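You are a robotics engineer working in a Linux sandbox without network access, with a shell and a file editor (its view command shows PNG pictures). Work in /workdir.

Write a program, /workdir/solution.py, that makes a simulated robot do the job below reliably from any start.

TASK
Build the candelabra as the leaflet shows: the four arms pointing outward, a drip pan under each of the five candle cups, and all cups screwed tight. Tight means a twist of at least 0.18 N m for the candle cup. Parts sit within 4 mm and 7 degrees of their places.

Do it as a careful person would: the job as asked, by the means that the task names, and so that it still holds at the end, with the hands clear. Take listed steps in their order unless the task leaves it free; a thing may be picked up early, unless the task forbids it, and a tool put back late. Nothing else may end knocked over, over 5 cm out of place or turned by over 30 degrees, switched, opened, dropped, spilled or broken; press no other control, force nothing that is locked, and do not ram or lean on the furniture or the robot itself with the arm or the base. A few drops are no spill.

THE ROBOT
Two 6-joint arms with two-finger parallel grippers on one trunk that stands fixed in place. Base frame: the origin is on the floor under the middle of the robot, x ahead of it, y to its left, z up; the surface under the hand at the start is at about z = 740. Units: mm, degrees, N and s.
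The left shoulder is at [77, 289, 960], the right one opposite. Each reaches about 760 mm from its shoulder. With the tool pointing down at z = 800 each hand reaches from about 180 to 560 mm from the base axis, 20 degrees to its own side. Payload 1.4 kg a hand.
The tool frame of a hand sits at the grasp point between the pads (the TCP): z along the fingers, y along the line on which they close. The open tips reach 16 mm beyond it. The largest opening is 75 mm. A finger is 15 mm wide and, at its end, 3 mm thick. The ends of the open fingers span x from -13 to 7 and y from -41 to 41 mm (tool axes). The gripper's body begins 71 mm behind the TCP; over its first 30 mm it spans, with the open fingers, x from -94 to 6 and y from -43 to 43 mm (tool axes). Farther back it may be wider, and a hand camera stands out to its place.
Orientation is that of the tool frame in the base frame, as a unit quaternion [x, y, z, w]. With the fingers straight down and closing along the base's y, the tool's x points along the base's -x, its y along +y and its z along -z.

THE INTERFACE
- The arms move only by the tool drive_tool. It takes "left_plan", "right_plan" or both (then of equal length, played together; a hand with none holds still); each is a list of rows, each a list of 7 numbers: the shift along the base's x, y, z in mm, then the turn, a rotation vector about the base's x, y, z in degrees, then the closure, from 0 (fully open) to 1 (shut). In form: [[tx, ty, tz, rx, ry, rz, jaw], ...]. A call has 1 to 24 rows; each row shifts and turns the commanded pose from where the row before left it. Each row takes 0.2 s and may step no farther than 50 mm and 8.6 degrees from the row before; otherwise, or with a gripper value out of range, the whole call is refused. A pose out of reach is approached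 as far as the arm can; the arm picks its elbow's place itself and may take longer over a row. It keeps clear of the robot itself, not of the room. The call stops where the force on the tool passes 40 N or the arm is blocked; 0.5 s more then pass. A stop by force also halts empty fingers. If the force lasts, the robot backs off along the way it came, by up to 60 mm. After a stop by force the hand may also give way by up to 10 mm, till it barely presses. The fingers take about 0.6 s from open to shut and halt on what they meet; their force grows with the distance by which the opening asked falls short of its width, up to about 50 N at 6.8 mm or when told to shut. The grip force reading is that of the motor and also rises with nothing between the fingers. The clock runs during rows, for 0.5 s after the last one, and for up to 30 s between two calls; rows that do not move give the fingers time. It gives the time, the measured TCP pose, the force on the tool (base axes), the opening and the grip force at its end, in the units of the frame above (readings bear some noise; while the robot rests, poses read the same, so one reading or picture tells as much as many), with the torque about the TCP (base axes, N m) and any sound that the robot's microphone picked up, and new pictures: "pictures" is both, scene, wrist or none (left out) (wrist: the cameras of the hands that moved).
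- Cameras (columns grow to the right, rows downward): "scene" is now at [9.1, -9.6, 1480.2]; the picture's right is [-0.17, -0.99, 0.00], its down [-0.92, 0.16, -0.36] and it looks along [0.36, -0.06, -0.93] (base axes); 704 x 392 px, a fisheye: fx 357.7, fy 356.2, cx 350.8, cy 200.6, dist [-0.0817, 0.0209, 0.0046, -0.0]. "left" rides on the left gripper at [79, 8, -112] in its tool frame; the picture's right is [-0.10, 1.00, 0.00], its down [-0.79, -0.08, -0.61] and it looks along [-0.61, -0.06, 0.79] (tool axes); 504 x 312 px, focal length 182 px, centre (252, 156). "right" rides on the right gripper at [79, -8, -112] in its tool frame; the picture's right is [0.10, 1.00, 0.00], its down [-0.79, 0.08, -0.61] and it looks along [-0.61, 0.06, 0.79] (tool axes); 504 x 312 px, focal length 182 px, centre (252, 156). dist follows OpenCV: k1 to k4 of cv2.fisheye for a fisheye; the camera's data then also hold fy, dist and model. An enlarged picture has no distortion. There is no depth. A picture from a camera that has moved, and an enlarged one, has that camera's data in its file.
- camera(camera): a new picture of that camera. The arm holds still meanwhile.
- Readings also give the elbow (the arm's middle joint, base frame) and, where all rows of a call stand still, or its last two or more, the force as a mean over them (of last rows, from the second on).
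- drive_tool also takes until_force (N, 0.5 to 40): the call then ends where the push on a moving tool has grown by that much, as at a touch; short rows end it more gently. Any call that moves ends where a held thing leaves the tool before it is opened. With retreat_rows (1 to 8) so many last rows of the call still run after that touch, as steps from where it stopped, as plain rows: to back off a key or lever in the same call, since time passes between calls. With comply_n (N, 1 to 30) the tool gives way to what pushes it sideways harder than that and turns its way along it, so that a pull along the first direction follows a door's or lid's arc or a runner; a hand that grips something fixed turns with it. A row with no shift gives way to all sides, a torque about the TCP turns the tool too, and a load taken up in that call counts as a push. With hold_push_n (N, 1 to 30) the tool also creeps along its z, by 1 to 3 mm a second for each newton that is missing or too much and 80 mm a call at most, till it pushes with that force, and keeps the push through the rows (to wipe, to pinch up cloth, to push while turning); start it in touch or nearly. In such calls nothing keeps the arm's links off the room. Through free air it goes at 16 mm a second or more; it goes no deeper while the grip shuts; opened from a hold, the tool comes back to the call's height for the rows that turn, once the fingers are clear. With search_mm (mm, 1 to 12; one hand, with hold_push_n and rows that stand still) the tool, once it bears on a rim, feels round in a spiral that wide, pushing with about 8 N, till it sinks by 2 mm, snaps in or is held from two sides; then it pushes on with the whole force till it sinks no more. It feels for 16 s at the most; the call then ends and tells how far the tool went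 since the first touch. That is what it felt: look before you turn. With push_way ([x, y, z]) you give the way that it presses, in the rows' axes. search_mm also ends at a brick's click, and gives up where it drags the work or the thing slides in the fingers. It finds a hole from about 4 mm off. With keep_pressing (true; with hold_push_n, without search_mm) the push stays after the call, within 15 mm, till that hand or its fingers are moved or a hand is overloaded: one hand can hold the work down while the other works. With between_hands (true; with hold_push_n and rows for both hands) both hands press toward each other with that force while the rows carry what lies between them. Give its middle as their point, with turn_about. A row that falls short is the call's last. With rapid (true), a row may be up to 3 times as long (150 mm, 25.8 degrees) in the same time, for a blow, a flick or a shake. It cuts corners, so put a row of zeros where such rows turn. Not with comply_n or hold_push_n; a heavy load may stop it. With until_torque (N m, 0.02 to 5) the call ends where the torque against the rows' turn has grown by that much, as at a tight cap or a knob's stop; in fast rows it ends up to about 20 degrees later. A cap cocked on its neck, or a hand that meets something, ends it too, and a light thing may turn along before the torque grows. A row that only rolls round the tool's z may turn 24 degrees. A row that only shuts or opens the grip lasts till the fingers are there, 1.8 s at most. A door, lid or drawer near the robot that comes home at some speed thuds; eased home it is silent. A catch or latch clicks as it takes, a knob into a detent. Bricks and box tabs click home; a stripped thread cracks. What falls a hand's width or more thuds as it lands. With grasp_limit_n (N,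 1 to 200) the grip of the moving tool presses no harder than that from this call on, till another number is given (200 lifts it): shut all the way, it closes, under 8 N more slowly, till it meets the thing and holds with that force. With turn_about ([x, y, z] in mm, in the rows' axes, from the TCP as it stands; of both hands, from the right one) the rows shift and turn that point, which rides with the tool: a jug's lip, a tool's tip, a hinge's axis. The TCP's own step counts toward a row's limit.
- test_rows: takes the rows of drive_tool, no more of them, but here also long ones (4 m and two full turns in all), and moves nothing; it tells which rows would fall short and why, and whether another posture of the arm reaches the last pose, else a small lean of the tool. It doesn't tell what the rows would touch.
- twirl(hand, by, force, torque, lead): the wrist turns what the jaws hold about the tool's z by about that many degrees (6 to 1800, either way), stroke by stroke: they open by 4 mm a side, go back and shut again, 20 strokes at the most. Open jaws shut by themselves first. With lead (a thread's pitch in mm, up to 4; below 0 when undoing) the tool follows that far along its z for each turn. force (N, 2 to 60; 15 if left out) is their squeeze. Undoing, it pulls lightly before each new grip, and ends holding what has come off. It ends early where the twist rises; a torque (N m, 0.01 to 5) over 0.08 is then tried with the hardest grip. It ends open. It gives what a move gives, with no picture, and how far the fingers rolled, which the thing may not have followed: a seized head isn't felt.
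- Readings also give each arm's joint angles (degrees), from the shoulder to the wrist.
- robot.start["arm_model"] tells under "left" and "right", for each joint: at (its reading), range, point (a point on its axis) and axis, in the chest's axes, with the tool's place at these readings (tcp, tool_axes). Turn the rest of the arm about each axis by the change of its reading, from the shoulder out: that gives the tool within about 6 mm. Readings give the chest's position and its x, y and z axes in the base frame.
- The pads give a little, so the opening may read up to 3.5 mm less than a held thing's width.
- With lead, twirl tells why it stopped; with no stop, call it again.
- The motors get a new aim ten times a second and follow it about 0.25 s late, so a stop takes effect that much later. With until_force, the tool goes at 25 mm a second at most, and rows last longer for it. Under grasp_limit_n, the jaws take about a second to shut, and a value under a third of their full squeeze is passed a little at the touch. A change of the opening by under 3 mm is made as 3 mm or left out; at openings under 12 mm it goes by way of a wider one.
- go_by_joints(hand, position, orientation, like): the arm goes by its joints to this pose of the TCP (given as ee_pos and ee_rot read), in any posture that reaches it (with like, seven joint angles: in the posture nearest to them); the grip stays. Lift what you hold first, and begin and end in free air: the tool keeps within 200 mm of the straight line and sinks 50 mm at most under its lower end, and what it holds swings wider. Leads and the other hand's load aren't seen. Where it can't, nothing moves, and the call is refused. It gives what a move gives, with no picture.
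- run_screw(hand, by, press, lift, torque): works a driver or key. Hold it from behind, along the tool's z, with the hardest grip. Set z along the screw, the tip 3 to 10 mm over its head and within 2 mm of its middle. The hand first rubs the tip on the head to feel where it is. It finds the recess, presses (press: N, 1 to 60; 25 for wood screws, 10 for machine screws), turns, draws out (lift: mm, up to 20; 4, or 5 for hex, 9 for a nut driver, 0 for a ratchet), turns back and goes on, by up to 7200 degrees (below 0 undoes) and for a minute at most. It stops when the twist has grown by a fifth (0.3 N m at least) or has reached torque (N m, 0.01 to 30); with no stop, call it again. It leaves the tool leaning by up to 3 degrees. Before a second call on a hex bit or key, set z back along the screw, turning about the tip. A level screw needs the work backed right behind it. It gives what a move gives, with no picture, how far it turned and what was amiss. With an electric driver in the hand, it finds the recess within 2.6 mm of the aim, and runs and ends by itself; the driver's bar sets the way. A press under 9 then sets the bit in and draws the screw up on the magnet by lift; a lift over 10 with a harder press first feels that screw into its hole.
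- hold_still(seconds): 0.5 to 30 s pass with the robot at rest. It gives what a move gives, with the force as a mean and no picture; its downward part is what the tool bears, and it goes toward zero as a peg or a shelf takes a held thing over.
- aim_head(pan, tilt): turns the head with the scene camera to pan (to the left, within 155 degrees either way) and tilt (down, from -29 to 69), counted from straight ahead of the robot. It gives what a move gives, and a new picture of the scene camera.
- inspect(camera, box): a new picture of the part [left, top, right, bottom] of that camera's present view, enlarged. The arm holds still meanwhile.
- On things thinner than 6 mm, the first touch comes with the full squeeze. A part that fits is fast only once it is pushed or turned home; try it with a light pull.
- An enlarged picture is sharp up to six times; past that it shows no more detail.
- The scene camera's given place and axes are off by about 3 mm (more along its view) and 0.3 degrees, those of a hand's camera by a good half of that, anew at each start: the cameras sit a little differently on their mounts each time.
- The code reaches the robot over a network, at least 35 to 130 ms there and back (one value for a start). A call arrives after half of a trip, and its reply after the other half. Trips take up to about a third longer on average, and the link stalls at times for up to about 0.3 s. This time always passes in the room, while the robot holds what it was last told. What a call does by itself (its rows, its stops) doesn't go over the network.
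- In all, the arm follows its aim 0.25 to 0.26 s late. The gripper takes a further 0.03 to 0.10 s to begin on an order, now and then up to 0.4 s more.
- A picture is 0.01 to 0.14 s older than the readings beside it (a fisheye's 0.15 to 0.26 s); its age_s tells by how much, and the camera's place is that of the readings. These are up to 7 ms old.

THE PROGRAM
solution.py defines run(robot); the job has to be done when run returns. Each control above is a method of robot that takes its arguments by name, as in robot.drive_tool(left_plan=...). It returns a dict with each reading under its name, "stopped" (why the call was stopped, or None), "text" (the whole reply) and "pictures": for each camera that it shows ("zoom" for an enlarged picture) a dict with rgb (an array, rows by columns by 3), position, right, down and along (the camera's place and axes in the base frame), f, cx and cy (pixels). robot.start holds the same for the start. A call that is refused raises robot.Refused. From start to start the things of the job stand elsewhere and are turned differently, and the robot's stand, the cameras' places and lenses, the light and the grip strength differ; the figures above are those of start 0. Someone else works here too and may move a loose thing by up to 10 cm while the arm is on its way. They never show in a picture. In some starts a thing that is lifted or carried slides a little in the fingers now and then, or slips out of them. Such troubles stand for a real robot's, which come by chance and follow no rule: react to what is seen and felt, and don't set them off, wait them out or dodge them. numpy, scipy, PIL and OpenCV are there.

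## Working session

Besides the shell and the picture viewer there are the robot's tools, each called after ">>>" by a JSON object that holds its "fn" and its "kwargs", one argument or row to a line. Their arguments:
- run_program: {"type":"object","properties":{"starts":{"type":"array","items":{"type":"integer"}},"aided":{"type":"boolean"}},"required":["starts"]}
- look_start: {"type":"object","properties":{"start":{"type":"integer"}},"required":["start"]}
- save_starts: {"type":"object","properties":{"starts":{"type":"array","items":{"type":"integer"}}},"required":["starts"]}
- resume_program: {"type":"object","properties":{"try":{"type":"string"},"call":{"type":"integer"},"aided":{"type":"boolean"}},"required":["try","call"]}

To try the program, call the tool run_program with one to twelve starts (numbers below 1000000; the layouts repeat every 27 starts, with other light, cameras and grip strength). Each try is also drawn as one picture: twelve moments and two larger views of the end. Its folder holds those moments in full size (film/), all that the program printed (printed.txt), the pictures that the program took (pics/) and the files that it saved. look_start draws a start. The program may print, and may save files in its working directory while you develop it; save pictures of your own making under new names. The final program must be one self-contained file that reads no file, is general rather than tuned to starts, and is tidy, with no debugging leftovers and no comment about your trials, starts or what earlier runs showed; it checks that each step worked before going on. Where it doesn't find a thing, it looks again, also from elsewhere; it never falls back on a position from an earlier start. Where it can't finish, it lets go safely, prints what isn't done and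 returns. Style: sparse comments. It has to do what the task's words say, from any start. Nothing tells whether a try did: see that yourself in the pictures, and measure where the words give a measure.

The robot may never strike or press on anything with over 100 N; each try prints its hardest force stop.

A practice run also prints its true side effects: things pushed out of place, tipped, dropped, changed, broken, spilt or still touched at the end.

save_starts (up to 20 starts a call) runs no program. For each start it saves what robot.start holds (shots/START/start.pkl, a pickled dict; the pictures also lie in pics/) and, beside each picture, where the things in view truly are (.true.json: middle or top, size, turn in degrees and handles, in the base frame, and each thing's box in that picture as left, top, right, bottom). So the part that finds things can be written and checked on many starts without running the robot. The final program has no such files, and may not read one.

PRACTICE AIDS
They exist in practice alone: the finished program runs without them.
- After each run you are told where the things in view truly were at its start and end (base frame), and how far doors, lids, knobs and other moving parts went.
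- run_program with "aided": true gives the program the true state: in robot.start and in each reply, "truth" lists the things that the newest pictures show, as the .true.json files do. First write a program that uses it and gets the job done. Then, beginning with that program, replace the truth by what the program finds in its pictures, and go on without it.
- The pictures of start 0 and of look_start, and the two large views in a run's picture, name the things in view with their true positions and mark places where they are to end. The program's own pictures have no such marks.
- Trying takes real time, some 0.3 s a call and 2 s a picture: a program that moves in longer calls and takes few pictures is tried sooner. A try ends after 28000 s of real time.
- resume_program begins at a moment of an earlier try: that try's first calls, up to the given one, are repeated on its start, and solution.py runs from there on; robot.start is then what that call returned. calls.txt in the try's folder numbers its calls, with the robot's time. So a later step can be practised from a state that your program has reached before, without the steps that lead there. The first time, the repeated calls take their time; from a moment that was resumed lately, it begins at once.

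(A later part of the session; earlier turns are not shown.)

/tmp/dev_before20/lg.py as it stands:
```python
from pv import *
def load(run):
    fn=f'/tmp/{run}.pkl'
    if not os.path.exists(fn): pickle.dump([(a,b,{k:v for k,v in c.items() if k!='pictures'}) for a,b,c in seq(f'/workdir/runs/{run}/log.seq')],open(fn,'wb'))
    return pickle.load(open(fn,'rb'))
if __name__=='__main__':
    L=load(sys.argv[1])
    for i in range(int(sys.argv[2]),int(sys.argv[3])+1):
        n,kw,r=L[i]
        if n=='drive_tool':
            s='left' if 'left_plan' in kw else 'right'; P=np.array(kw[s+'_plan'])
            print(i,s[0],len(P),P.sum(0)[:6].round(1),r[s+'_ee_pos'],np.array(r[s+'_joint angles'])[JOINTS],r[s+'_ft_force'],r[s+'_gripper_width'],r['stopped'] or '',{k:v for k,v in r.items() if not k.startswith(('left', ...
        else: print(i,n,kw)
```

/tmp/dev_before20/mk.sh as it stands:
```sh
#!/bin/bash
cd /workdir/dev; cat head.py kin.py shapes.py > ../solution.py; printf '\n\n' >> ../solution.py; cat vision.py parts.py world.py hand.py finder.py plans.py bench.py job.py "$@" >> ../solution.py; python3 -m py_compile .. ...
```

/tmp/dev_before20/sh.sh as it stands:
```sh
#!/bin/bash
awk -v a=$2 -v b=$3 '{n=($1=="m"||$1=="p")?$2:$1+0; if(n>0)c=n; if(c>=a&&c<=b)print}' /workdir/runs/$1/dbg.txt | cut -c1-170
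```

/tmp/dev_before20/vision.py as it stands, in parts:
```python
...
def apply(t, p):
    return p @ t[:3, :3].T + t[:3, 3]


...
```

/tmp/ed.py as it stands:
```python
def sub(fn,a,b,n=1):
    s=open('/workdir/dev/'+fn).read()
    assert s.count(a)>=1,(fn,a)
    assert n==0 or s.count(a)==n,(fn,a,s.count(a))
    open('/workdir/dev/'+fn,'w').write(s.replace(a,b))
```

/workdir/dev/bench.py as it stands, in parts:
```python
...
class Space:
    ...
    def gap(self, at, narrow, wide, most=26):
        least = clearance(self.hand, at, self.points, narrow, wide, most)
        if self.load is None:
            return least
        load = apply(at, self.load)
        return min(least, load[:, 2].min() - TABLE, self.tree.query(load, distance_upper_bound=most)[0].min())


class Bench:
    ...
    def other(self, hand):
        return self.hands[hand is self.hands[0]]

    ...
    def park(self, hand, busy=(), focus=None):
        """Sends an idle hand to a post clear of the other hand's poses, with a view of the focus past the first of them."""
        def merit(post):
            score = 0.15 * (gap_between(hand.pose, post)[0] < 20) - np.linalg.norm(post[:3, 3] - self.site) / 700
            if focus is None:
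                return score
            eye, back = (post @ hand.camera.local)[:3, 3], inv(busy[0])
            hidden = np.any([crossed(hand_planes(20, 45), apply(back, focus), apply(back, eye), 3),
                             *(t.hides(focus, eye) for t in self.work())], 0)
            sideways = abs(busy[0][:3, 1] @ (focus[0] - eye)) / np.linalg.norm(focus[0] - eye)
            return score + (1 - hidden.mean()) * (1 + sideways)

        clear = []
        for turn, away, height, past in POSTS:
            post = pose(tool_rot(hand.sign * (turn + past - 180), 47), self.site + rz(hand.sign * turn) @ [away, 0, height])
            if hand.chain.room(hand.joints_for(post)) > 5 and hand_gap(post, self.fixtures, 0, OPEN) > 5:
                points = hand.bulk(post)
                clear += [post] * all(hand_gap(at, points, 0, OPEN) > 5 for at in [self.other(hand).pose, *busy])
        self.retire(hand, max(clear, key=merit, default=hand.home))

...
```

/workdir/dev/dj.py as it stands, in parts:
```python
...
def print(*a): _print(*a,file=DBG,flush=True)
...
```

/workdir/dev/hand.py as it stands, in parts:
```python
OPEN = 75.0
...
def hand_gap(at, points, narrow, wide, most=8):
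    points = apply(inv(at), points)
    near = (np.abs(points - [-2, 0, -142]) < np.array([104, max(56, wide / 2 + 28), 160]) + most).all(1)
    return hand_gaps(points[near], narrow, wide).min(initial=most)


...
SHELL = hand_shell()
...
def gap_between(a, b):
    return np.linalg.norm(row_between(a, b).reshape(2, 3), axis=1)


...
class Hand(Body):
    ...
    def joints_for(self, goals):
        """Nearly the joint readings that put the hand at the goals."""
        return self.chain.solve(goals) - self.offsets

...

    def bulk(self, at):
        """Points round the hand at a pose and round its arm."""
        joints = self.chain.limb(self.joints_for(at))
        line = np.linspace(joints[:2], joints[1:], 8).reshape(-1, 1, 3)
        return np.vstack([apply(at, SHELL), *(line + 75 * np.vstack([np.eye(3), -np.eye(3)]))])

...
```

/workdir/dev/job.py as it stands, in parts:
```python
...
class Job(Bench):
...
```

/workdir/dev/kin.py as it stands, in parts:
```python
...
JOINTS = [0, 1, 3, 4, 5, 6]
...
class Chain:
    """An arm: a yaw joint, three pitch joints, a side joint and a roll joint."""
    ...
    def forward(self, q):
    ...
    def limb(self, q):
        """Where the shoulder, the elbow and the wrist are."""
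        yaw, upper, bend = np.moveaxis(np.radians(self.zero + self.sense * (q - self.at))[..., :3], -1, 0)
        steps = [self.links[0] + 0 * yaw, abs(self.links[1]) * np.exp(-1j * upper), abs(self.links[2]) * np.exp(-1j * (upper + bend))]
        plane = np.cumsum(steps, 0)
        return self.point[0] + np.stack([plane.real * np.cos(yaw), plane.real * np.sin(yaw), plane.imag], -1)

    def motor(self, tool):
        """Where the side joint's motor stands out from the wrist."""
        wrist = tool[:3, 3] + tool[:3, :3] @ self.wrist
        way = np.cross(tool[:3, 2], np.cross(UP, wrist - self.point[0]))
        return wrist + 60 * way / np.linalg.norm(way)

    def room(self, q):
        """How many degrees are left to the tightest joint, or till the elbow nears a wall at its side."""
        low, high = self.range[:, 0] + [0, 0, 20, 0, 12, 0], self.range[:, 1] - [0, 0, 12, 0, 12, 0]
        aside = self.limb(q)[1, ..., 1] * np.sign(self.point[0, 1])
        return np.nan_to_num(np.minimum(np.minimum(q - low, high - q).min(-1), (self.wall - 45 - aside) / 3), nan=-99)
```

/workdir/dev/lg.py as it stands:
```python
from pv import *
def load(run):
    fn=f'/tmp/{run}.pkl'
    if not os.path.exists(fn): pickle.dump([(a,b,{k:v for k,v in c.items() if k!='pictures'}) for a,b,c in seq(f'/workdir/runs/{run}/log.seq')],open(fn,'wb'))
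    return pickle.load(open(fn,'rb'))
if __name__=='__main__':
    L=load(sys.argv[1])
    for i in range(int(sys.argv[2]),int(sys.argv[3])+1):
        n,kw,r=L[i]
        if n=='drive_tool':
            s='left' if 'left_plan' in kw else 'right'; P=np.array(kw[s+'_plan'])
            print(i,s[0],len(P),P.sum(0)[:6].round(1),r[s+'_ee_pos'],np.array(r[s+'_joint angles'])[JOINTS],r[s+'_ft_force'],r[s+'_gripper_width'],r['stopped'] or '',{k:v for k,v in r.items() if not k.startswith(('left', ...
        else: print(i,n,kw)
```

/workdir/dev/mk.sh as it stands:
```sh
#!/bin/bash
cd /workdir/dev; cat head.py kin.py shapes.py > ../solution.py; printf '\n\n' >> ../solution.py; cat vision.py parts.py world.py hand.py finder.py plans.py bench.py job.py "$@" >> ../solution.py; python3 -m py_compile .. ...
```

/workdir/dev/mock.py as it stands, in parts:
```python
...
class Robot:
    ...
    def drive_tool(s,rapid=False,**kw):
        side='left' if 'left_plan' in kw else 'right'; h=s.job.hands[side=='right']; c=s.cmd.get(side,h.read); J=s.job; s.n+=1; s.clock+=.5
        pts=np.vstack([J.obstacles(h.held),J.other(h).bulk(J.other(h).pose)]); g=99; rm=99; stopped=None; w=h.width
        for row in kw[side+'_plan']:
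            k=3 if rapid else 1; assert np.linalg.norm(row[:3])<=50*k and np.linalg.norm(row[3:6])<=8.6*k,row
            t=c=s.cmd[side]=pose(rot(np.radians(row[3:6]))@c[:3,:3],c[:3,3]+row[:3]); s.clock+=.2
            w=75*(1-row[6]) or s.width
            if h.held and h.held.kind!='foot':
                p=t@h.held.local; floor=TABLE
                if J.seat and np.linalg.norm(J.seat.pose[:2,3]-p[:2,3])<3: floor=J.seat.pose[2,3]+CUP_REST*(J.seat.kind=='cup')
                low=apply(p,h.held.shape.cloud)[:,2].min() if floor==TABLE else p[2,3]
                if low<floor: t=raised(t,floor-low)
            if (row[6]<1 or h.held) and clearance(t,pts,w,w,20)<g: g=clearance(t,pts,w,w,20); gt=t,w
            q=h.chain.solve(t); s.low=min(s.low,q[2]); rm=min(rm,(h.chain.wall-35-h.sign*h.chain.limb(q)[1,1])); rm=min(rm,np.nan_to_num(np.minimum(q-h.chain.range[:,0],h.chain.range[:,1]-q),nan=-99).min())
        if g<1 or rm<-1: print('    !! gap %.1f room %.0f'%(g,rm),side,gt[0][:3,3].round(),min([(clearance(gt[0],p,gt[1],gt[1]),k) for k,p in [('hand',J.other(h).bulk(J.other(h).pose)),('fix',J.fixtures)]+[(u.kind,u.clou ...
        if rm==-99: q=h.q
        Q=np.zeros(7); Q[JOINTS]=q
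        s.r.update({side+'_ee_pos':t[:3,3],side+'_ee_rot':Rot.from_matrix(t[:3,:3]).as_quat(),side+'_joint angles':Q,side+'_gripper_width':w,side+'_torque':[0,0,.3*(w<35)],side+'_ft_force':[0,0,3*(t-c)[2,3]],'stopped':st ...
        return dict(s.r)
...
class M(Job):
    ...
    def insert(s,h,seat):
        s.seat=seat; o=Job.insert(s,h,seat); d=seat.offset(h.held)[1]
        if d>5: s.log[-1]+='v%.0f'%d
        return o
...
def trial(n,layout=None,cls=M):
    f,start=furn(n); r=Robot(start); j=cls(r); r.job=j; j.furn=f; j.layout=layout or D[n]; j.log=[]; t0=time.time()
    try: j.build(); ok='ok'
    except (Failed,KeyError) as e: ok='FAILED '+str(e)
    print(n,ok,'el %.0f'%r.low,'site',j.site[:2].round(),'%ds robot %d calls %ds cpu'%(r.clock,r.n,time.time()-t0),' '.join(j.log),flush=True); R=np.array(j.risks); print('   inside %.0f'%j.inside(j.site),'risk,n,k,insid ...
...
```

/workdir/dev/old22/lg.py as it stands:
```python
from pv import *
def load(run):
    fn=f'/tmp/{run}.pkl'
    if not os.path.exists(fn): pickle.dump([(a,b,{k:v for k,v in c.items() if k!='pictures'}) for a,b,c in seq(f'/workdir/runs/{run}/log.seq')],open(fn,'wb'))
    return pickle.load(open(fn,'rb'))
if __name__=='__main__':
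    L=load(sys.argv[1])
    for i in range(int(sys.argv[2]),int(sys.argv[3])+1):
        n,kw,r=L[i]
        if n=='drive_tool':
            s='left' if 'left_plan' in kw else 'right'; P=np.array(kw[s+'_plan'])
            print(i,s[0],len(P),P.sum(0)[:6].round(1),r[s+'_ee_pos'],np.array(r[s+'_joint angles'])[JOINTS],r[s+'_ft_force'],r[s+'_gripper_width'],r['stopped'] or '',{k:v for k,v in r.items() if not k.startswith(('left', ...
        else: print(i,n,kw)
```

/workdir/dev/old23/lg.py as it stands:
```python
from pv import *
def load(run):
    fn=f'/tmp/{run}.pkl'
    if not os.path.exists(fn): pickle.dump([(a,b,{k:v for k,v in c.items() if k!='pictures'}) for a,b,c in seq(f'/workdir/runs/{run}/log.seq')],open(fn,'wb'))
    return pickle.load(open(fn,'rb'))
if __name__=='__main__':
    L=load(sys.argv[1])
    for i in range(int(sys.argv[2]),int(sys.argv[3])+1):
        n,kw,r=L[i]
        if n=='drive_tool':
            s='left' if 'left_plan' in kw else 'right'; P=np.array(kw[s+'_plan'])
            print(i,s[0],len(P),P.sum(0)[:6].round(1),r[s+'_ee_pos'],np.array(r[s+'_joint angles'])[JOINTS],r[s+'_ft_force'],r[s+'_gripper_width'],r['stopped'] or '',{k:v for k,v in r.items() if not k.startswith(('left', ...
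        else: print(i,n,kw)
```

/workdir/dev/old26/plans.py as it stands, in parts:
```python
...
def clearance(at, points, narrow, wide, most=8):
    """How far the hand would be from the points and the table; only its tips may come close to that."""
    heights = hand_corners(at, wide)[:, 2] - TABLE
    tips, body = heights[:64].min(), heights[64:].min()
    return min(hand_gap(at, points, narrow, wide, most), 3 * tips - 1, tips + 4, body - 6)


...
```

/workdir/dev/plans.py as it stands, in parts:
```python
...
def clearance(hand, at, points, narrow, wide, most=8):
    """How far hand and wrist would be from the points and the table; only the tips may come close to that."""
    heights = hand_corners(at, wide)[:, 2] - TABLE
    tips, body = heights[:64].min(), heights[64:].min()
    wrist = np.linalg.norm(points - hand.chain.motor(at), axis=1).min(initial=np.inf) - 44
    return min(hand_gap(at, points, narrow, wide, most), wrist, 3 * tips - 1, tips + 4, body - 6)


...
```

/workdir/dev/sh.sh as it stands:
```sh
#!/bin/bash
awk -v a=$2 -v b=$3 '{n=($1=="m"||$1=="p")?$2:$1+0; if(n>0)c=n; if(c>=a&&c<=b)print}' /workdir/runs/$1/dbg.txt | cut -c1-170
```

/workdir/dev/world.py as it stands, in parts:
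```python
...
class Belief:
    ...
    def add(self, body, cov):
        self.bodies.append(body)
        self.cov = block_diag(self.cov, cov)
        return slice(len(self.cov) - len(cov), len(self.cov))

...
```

```bash
cd /workdir/dev; sed -i 's/clearance(t,/clearance(h,t,/g; s/clearance(gt/clearance(h,gt/g' mock.py; grep -n "clearance(" mock*.py | cut -c1-100; python3 - <<'E'
import sys,glob,os; sys.path.insert(0,'/workdir/dev')
from lg import *
import re,collections
for d in sorted(glob.glob('/workdir/runs/02[1236]_*')):
    run=os.path.basename(d); seen=set()
    for i,(n,kw,r) in enumerate(load(run)):
        for l in r.get('text','').split('\n'):
            if ('hardest' in l or 'stops so far' in l) and l not in seen: seen.add(l); print(run,i,n,l)
            if 'out of reach' in l: print(run,i,l[:200])
E
time python3 mock.py 3 9 2>&1 | tail -8
```

```text
mock.py:26:            if (row[6]<1 or h.held) and clearance(h,t,pts,w,w,20)<g: g=clearance(h,t,pts,
mock.py:28:        if g<1 or rm<-1: print('    !! gap %.1f room %.0f'%(g,rm),side,gt[0][:3,3].round(
021_start2 516 left hand out of reach, approached as far as the arm can: row 7 (row 7: joint 4 at its end (1 is at the shoulder); short by 14.0 mm and 0.0 degrees)
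021_start2 517 left hand out of reach, approached as far as the arm can: row 1 (row 1: joint 4 at its end (1 is at the shoulder); short by 8.0 mm and 0.0 degrees)
021_start2 553 left hand out of reach, approached as far as the arm can: row 13 (row 13: joint 4 at its end (1 is at the shoulder); short by 16.0 mm and 0.0 degrees)
021_start2 554 left hand out of reach, approached as far as the arm can: row 1 (row 1: joint 4 at its end (1 is at the shoulder); short by 10.0 mm and 0.0 degrees)
021_start2 589 left hand out of reach, approached as far as the arm can: row 9 (row 9: joint 4 at its end (1 is at the shoulder); short by 8.0 mm and 0.0 degrees)
021_start2 590 left hand out of reach, approached as far as the arm can: row 1 (row 1: joint 4 at its end (1 is at the shoulder); short by 10.0 mm and 0.0 degrees)
022_start28 1031 left hand out of reach, approached as far as the arm can: row 9 (row 9: the arm would meet the other arm; short by 10.0 mm and 0.0 degrees)
022_start28 1032 left hand out of reach, approached as far as the arm can: row 1 (row 1: the arm would meet the other arm; short by 4.0 mm and 0.0 degrees)
022_start32 699 left hand out of reach, approached as far as the arm can: row 3 (row 3: the arm would meet the robot's body; short by 6.0 mm and 0.0 degrees)
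023_start39 415 left hand out of reach, approached as far as the arm can: row 8 (row 8: joint 4 at its end (1 is at the shoulder); short by 4.0 mm and 3.0 degrees)
023_start39 416 left hand out of reach, approached as far as the arm can: row 1 (row 1: joint 4 at its end (1 is at the shoulder); short by 5.0 mm and 3.0 degrees)
023_start39 417 left hand out of reach, approached as far as the arm can: row 1 (row 1: joint 4 at its end (1 is at the shoulder); short by 5.0 mm and 3.0 degrees)
023_start39 418 left hand out of reach, approached as far as the arm can: row 1 (row 1: joint 4 at its end (1 is at the shoulder); short by 5.0 mm and 3.0 degrees)
023_start39 419 left hand out of reach, approached as far as the arm can: row 2 (row 2: joint 4 at its end (1 is at the shoulder); short by 4.0 mm and 0.0 degrees)
023_start39 422 left hand out of reach, approached as far as the arm can: row 1 (row 1: joint 4 at its end (1 is at the shoulder); short by 4.0 mm and 1.0 degrees)
023_start45 1071 left hand out of reach, approached as far as the arm can: row 1 (row 1: the arm can't take that pose from this posture; short by 0.0 mm and 3.0 degrees)
026_start63 322 drive_tool hardest press of base, trunk or arm so far: 46 N
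026_start63 322 drive_tool stops so far: 1
026_start63 342 drive_tool stops so far: 2
3 ok el 40 site [360.  -0.] 969s robot 600 calls 74s cpu panR15/5> panR15/4> panR15/5> cupR10/4> footR40/2 stemL45/6v40 beadL35/2v8 hubL40/9*v8 armL30/3 armR10/9 armL20/11 armL20/11 neckL20/5 panR15/0 cupR15/4 (r 10 170) panR15/0 panR15/0 panL15/0 panR15/0 cupR15/4 (r 10 170) cupR15/4 (r 10 170) cupR10/5 (r 10 170) cupR35/9 (l 10 170)
   inside 153 risk,n,k,inside,lack [  5.   27.1  10.9 217.6   0.7] rise inside [256. 256. 167. 241. 132. 184. 221. 241. 240. 240. 240. 241.  57. 240. 241. 240. 240. 240.]
    !! gap -1.0 room 29 right [294.  80. 954.] hand from [294.  80. 921.] to [294.  80. 954.] other [315. 286. 985.] ['cupR35/7'] ['mount', 'release', 'move', 'follow']
    !! gap -3.8 room 15 right [291.  77. 953.] hand from [294.  80. 954.] to [294.  71. 956.] other [315. 286. 985.] ['(r 10 170)'] ['travel', 'run_along', 'run_along', 'follow']
9 ok el 45 site [360.  30.] 935s robot 578 calls 58s cpu panR15/4> footL40/2 stemR45/6v40 beadL35/2v8 hubL40/9v8 armL30/4 armL15/7 armL15/9 armL2/46>_ armL20/23 neckL20/4 panR15/0 cupL15/4 (l 10 170) panL15/0 panR15/0 panR20/1 panL30/3 cupR10/3 (r 10 170) cupR20/4 (r 10 170) cupR35/7 (r 10 170) cupR35/10 (l 10 170)
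   inside 100 risk,n,k,inside,lack [  5.6  27.1  10.9 214.1   0.2] rise inside [122. 233. 233. 233. 227. 233. 129. 233. 209. 167. 234. 210. 209. 264. 209. 235. 236. 235.]
real	2m14.074s
user	2m15.671s
sys	0m0.175s
```

```bash
cd /workdir/dev; ./sh.sh 022_start28 1022 1040 | grep -v "^     m"; cat > /tmp/f6.py <<'E'
import sys,glob,os; sys.path.insert(0,'/workdir/dev')
from lg import *
use('hand')
def bulk(ch,q):
    t=ch.forward(q)[0]; joints=ch.limb(q); line = np.linspace(joints[:2], joints[1:], 8).reshape(-1, 1, 3)
    return np.vstack([apply(t, SHELL), *(line + 75 * np.vstack([np.eye(3), -np.eye(3)]))])
for d in sorted(glob.glob('/workdir/runs/02[236]_*')):
    run=os.path.basename(d); L=load(run); st=L[0][2]
    ch={s:Chain(st['arm_model'][s],np.array(st['chest position'])) for s in ('left','right')}; out=[]
    for i,(n,kw,r) in enumerate(L):
        if n!='drive_tool': continue
        s,o=('left','right') if 'left_plan' in kw else ('right','left')
        q={k:np.array(r[k+'_joint angles'])[JOINTS] for k in ch}; t=ch[s].forward(q[s])[0]; B=bulk(ch[o],q[o])
        out.append((round(np.linalg.norm(B-ch[s].motor(t),axis=1).min()-44),i,round(hand_gap(t,B,0,75,40))))
    if min(out)[0]<30 or '28' in run: print(run,sorted(out)[:4],[o for o in out if o[1] in (1031,1032)] if '28' in run else '')
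E
python3 /tmp/f6.py
```

```text
     p 1023 l 33 [ 260.8 -214.6  836.7] st [-1.6 -0.7 -0.7] F [ 1.2 -3.9 -1. ] T 0.02 w 44.5 el 68
     p 1025 l 5 [ 263.5 -228.   795.1] st [-0.9 -0.5 -2.6] F [0.3 1.6 0.3] T -0.03 w 44.5 el 65
     p 1027 l 5 [ 266.6 -232.7  776.8] st [-1.4 -0.7 -4.4] F [-0.4  2.  -0.4] T -0.01 w 44.5 el 64
     p 1028 l 2 [ 267.8 -233.9  776.6] st [-2.5  0.4 -4.3] F [-1.2  2.5 -0.6] T -0.01 w 26.3 el 64
1028 t1294   width 26.3 29 [-1.2  2.5 -0.6]
     p 1029 l 7 [ 260.6 -216.3  836.3] st [-2.2  0.3 -1.6] F [ 0.8 -2.3 -0.8] T 0.02 w 26.3 el 67
1030 t1296 INSERT cup [435.  78. 884.]
     travel left [430.  80. 958.]
     p 1031 l 29 [ 270.1 -182.4  961.7] st [0. 0. 0.] F [-1.2  2.7 -2.1] T 0.0 w 26.3 el 52 off [-163.4  -263.64   40.95]
1031 t1299   inserted [309.99  42.34   2.42] [-1.2  2.7 -2.1]
1031 t1299 TROUBLE a move was stopped ['advance', 'mount', 'insert', 'insert', 'travel', 'travel', 'run_along']
     p 1032 l 5 [ 270.1 -182.4  961.9] st [0. 0. 0.] F [-0.3  0.6 -1.7] T 0.0 w 26.3 el 52
1032 t1299 PUT cup
     travel left [ 327. -175.  832.]
     post right [ 106. -291.  295.]
     p 1033 r 10 [ 485.9 -269.1 1034.8] st [ 1.5 -0.9  3.9] F [-1.6  0.7 -0.6] T -0.01 w 75.0 el 62
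     p 1034 l 7 [ 324.6 -175.5  832.2] st [ 2.1 -0.5  0.4] F [ 0.1 -1.7 -0.6] T -0.02 w 26.3 el 74
     p 1036 l 7 [ 326.9 -175.6  783. ] st [ 2.5 -0.6  0.1] F [-1.1  1.2 -0.5] T 0.01 w 26.0 el 78
     p 1037 l 1 [ 327.3 -175.5  782.2] st [ 2.  -0.7 -0.8] F [ 0.2 -0.8  0.4] T 0.01 w 26.0 el 78
     p 1038 l 1 [ 327.8 -175.4  780.4] st [ 1.2 -0.8 -0.7] F [-0.5 -0.4 -1. ] T 0.02 w 26.0 el 78
     p 1039 l 1 [ 327.1 -175.3  778.2] st [ 1.4 -0.9 -0.1] F [-1.4  2.4  0.3] T 0.02 w 26.0 el 78
     p 1040 l 1 [ 327.1 -176.   777.4] st [ 1.3 -0.4 -1. ] F [-1.4  2.8  0.3] T 0.0 w 26.0 el 78
022_start14 [(4, 219, 16), (14, 938, 16), (14, 958, 21), (14, 959, 19)] 
022_start15 [(21, 930, 35), (22, 929, 33), (23, 928, 34), (35, 907, 40)] 
022_start16 [(6, 54, 19), (6, 66, 27), (6, 67, 28), (6, 68, 28)] 
022_start19 [(2, 929, 40), (3, 1008, 23), (5, 964, 36), (5, 968, 17)] 
022_start28 [(-7, 1031, 18), (-7, 1032, 18), (-4, 1022, 17), (29, 1029, 18)] [(-7, 1031, 18), (-7, 1032, 18)]
022_start32 [(1, 715, 33), (26, 724, 40), (26, 903, 37), (27, 905, 22)] 
022_start36 [(-23, 906, 24), (-10, 904, 16), (-10, 905, 15), (-8, 439, 8)] 
022_start37 [(17, 343, 29), (30, 548, 17), (32, 348, 40), (32, 353, 40)] 
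022_start38 [(3, 967, 18), (4, 966, 16), (5, 965, 17), (14, 769, 29)] 
023_start29 [(18, 130, 13), (21, 140, 18), (26, 908, 6), (27, 902, 7)] 
023_start30 [(21, 664, 10), (24, 670, 13), (29, 666, 19), (29, 918, 40)] 
023_start31 [(18, 920, 20), (18, 922, 17), (19, 924, 14), (20, 926, 25)] 
023_start33 [(13, 478, 40), (14, 477, 40), (18, 475, 40), (21, 473, 29)] 
023_start35 [(18, 923, 40), (22, 922, 40), (37, 946, 40), (38, 945, 40)] 
023_start39 [(9, 98, 40), (9, 99, 40), (11, 96, 40), (16, 690, 40)] 
023_start40 [(19, 841, 19), (20, 843, 15), (21, 860, 13), (21, 861, 13)] 
023_start41 [(3, 229, 11), (10, 985, 15), (10, 1006, 12), (11, 987, 12)] 
023_start42 [(23, 893, 30), (24, 892, 31), (25, 894, 31), (32, 870, 40)] 
023_start45 [(6, 945, 31), (8, 944, 32), (10, 943, 34), (20, 971, 12)] 
026_start43 [(-11, 69, 21), (-11, 70, 21), (-10, 64, 21), (-10, 65, 22)] 
026_start46 [(8, 1062, 19), (16, 1084, 17), (16, 1085, 17), (17, 1086, 18)] 
026_start54 [(22, 247, 31), (24, 244, 16), (24, 249, 29), (27, 250, 31)] 
026_start55 [(16, 875, 40), (29, 897, 30), (29, 898, 30), (30, 613, 29)] 
026_start56 [(-9, 916, 3), (-6, 922, 5), (4, 918, 9), (6, 920, 17)] 
026_start58 [(21, 744, 19), (21, 746, 11), (21, 765, 10), (22, 742, 23)] 
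026_start59 [(22, 633, 40), (23, 916, 19), (24, 901, 12), (24, 914, 12)] 
026_start61 [(22, 966, 13), (22, 1139, 33), (22, 1144, 33), (22, 1149, 33)] 
026_start63 [(-7, 693, 20), (2, 720, 24), (6, 699, 40), (8, 698, 40)] 
026_start65 [(6, 998, 32), (21, 253, 40), (23, 996, 32), (23, 997, 32)] 
026_start91 [(12, 357, 27), (29, 575, 17), (30, 371, 40), (30, 374, 40)] 
```

```bash
cd /workdir/dev; python3 - <<'E'
exec(open('/tmp/ed.py').read())
sub('plans.py','''    """How far hand and wrist would be from the points and the table; only the tips may come close to that."""''','''    """How far the hand would be from the points and the table; only its tips may come close to that."""''')
sub('plans.py','''    wrist = np.linalg.norm(points - hand.chain.motor(at), axis=1).min(initial=np.inf) - 44
    return min(hand_gap(at, points, narrow, wide, most), wrist, 3 * tips - 1, tips + 4, body - 6)''','''    return min(hand.gap(at, points, narrow, wide, most), 3 * tips - 1, tips + 4, body - 6)''')
sub('hand.py','''    def bulk(self, at):''','''    def gap(self, at, points, narrow=0, wide=OPEN, most=8):
        """How far the hand at a pose, with its wrist, would be from the points."""
        wrist = np.linalg.norm(points - self.chain.motor(at), axis=1).min(initial=np.inf) - 44
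        return min(wrist, hand_gap(at, points, narrow, wide, most))

    def bulk(self, at):''')
sub('bench.py','''            if hand.chain.room(hand.joints_for(post)) > 5 and hand_gap(post, self.fixtures, 0, OPEN) > 5:
                points = hand.bulk(post)
                clear += [post] * all(hand_gap(at, points, 0, OPEN) > 5 for at in [self.other(hand).pose, *busy])''','''            if hand.chain.room(hand.joints_for(post)) > 5 and hand.gap(post, self.fixtures) > 5:
                points = hand.bulk(post)
                clear += [post] * all(other.gap(at, points) > 5 for at in [other.pose, *busy])''')
sub('bench.py','''        clear = []
        for turn, away''','''        clear, other = [], self.other(hand)
        for turn, away''')
E
sed -n 30,84p mock.py | cut -c1-260
```

```text
        Q=np.zeros(7); Q[JOINTS]=q
        s.r.update({side+'_ee_pos':t[:3,3],side+'_ee_rot':Rot.from_matrix(t[:3,:3]).as_quat(),side+'_joint angles':Q,side+'_gripper_width':w,side+'_torque':[0,0,.3*(w<35)],side+'_ft_force':[0,0,3*(t-c)[2,3]],'stopped':stopped,'text':''})
        return dict(s.r)
    def hold_still(s,seconds): s.clock+=seconds; return dict(s.r)
import traceback
class M(Job):
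    seat=None; troubles=0
    def rematch(s,*a): pass
    def jog(s,*a): pass
    def calibrate(s,h): pass
    def picture(s,*a): return None
    def see(s,*a,**k): return True
    see_work=see
    def survey(s):
        for hand in s.hands: s.retire(hand,hand.home)
        if s.table is None:
            s.furnish(*s.furn)
            s.things=[Thing(s.belief,k,t,ON_TABLE) for k,t in s.layout]
    def recover(s):
        print('    RECOVER',s.err); 
        s.troubles+=1
        if s.troubles>2: raise KeyError('mock')
        Job.recover(s)
    def persist(s,step,*a):
        def f(*a):
            try: return step(*a)
            except Failed as e: s.err=(str(e),[f.name for f in traceback.extract_tb(e.__traceback__)][1:]); raise
        return Job.persist(s,f,*a)
    def take(s,t,p):
        s.robot.width=p.width; s.seat=None
        s.log.append('%s%s%.0f/%.0f%s'%(t.kind,p.hand.side[0].upper(),np.degrees(np.arccos(-p.tool[2,2])),p.cost,'*' if p.opening-p.width<12 else '')); Job.take(s,t,p)
    def put_down(s,h,g): t=h.held; Job.put_down(s,h,g); s.log[-1]+='>'+'_'*int(t.pose[2,2]<.9)
    def insert(s,h,seat):
        s.seat=seat; o=Job.insert(s,h,seat); d=seat.offset(h.held)[1]
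        if d>5: s.log[-1]+='v%.0f'%d
        return o
    def shove(s,t):
        a=t.centre; h=Job.shove(s,t)
        if h: t.local=swung(t.local,pose(np.eye(3),t.centre),np.random.uniform(-40,40)); s.log.append('SHOVE%s%s'%(h.side[0],(t.centre-a)[:2].round()))
        return h
    def run_along(s,h,r,o):
        if h.held and r.poses[-1][2,3]>h.pose[2,3]+60:
            risk=sum(np.exp(-max(0,s.inside(t[:3,3]))/(.7*(t[2,3]-765))) for t in r.poses); k=[t[2,3]>h.pose[2,3]+55 for t in r.poses].index(True)
            s.risks.append((risk,len(r.poses),k,s.inside(r.poses[k][:3,3]),r.lack))
        Job.run_along(s,h,r,o)
    risks=[]
    def stroke(s,c):
        h,T=Job.stroke(s,c); s.robot.width=29; s.log.append('(%s %.0f %.0f)'%(h.side[0],np.degrees(np.arccos(-T[0][2,2])),gap_between(T[0],T[1])[1]*(len(T)-1))); return h,T
def trial(n,layout=None,cls=M):
    f,start=furn(n); r=Robot(start); j=cls(r); r.job=j; j.furn=f; j.layout=layout or D[n]; j.log=[]; t0=time.time()
    try: j.build(); ok='ok'
    except (Failed,KeyError) as e: ok='FAILED '+str(e)
    print(n,ok,'el %.0f'%r.low,'site',j.site[:2].round(),'%ds robot %d calls %ds cpu'%(r.clock,r.n,time.time()-t0),' '.join(j.log),flush=True); R=np.array(j.risks); print('   inside %.0f'%j.inside(j.site),'risk,n,k,inside,lack',R.mean(0).round(1),'rise inside'
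if __name__=='__main__':
    for n in map(int,sys.argv[1:]) if len(sys.argv)>1 else STARTS: trial(n)
```

```bash
cd /workdir/dev; cat > /tmp/mock3.py <<'E'
import sys; sys.path.insert(0,'/workdir/dev')
from mock import *
class N(M):
    def park(s,hand,busy=(),focus=None):
        s.parking=True; Job.park(s,hand,busy,focus); s.parking=False
        if gap_between(hand.pose,hand.home)[0]<20: s.log.append('HOME'+'!'*(focus is not None))
for n in map(int,sys.argv[1:]): trial(n,cls=N)
E
(python3 /tmp/mock3.py 9 2 5 16 > /tmp/m1.txt 2>&1 &) ; python3 /tmp/mock3.py 1 7 14 19 > /tmp/m2.txt 2>&1; sleep 45; cat /tmp/m1.txt /tmp/m2.txt | grep -v inside
```

```text
    !! gap -1.0 room 29 right [294.  80. 954.] hand from [294.  80. 921.] to [294.  80. 954.] other [315. 286. 985.] ['cupR35/7'] ['mount', 'release', 'move', 'follow']
9 ok el 45 site [360.  30.] 943s robot 580 calls 61s cpu panR15/4> footL40/2 stemR45/6v40 beadL35/2v8 hubL40/9v8 armL30/4 armL15/7 armL15/9 armL2/46>_ armL20/23 neckL20/4 panR15/0 cupL15/4 (l 10 170) panL15/0 panR15/0 panR20/1 panL30/3 cupR10/3 (r 10 170) cupR20/4 (r 10 170) cupR35/7 (r 10 170) cupR35/10 (l 10 170)
    !! gap -2.8 room 4 right [ 263. -246. 1116.] hand from [ 182. -239. 1035.] to [ 325. -243. 1109.] other [314. -23. 916.] ['armL30/8'] ['retire', 'run_along', 'run_along', 'follow']
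2 ok el 35 site [360.  15.] 1036s robot 624 calls 90s cpu panR15/4> panR15/4> armL20/9> cupL10/4> footL40/2 stemL45/8v40 beadL35/2v8 hubL25/2 armL30/3 armL15/4 armL30/8 armR20/10 neckL20/4 panR15/0 cupL15/4 (l 10 170) panR15/0 panR15/0 panR15/0 panR25/6 cupL10/5 (l 10 170) cupR15/5 (r 10 170) cupR5/7 (r 10 170) cupR50/13 (r 10 170)
    !! gap -6.6 room 19 left [315. 286. 985.] hand from [449. 274. 985.] to [315. 286. 985.] other [300.  76. 956.] ['cupR15/6'] ['retire', 'run_along', 'run_along', 'follow']
5 ok el 47 site [360.  30.] 1024s robot 617 calls 90s cpu panR15/4> cupR10/5> cupL10/6> cupL10/7> footL40/2 stemL45/6v40 beadL35/2v8 hubL20/2 armL30/5 armL15/5 armL15/8 armL15/14 neckL20/4 panR15/0 cupL15/4 HOME HOME (l 10 170) panL15/0 panR15/0 panR15/0 panL5/9* cupR10/3 (r 10 170) cupL10/3 (l 10 170) cupR15/6 (r 10 170) cupR20/7 (r 10 170)
1 ok el 43 site [375.  15.] 920s robot 574 calls 58s cpu panR15/5> panR15/5> footR40/2 stemL40/6v48 beadL35/2v8 hubL20/2 armL15/2 armL30/4 armL30/11 armL10/13* neckL20/5 panR15/0 cupR20/4 (l 10 170) panR15/0 panR15/0 panR15/0 panR30/4 cupR10/3 (r 10 170) cupR15/4 (r 10 170) cupR15/5 (r 10 170) cupR25/6 (l 10 170)
7 ok el 38 site [435. -15.] 922s robot 577 calls 43s cpu panL20/6> stemL40/6> footR45/2 stemL45/6v40 beadL35/2v8 hubL30/3 armR20/7 armL25/12 armR20/12 armL50/24 neckL20/4 panL20/1 cupR20/5 (r 30 140) panR15/0 panR15/0 panR30/3 panR40/4 cupR10/4 (r 10 170) cupR15/4 (r 10 160) cupR20/5 (r 25 140) cupR35/8 (l 30 140)
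14 ok el 43 site [375.   0.] 984s robot 602 calls 49s cpu panR15/5> cupL10/6> cupR10/5> footL40/2 stemR45/6v40 beadR35/2v8 hubL20/2 armR30/2 armL30/3 armL15/5 armL20/7 neckL20/4 panR15/0 cupL15/4 (l 10 160) panR15/0 panR15/0 panR15/0 panR20/1 cupR10/4 (r 10 170) cupR15/4 (r 10 170) cupR15/4 (r 10 170) cupR25/6 (l 10 170)
    !! gap -4.7 room 18 left [ 340.  259. 1021.] hand from [464. 244. 985.] to [ 298.  261. 1010.] other [325.  57. 956.] ['cupR15/4'] ['retire', 'run_along', 'run_along', 'follow']
    !! gap -4.8 room 33 left [330. 256. 985.] hand from [ 298.  261. 1010.] to [330. 256. 985.] other [325.  57. 956.] ['cupR15/4'] ['retire', 'run_along', 'run_along', 'follow']
19 ok el 47 site [375.  -0.] 977s robot 611 calls 52s cpu hubL20/5> panL15/6> cupR10/6> cupR10/5> footR40/2 stemR45/7v40 beadL35/2v8 hubL20/2 armL15/2 armR15/2 armL15/5 armL45/11 neckL20/4 panL15/0 cupR15/4 (r 10 160) panR15/0 panR15/0 panR25/2 panR45/5 cupR10/4 (r 10 170) cupR15/4 (r 10 170) cupR15/4 (r 10 170) cupR25/6 (l 10 170)
```

```bash
cd /workdir/dev; sleep 20; tail -3 /tmp/m1.txt | cut -c1-200; ./mk.sh rec.py dj.py
```

```text
   inside 150 risk,n,k,inside,lack [  5.8  27.3  11.3 203.1   0.8] rise inside [254. 254. 238. 238. 254.  52.  79. 238. 237. 238. 237. 257. 238.  10.  71. 267. 257. 238.]
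    !! gap -6.6 room 19 left [315. 286. 985.] hand from [449. 274. 985.] to [315. 286. 985.] other [300.  76. 956.] ['cupR15/6'] ['retire', 'run_along', 'run_along', 'follow']
5 ok el 47 site [360.  30.] 1024s robot 617 calls 90s cpu panR15/4> cupR10/5> cupL10/6> cupL10/7> footL40/2 stemL45/6v40 beadL35/2v8 hubL20/2 armL30/5 armL15/5 armL15/8 armL15/14 neckL20/4 panR15/0 cu
```

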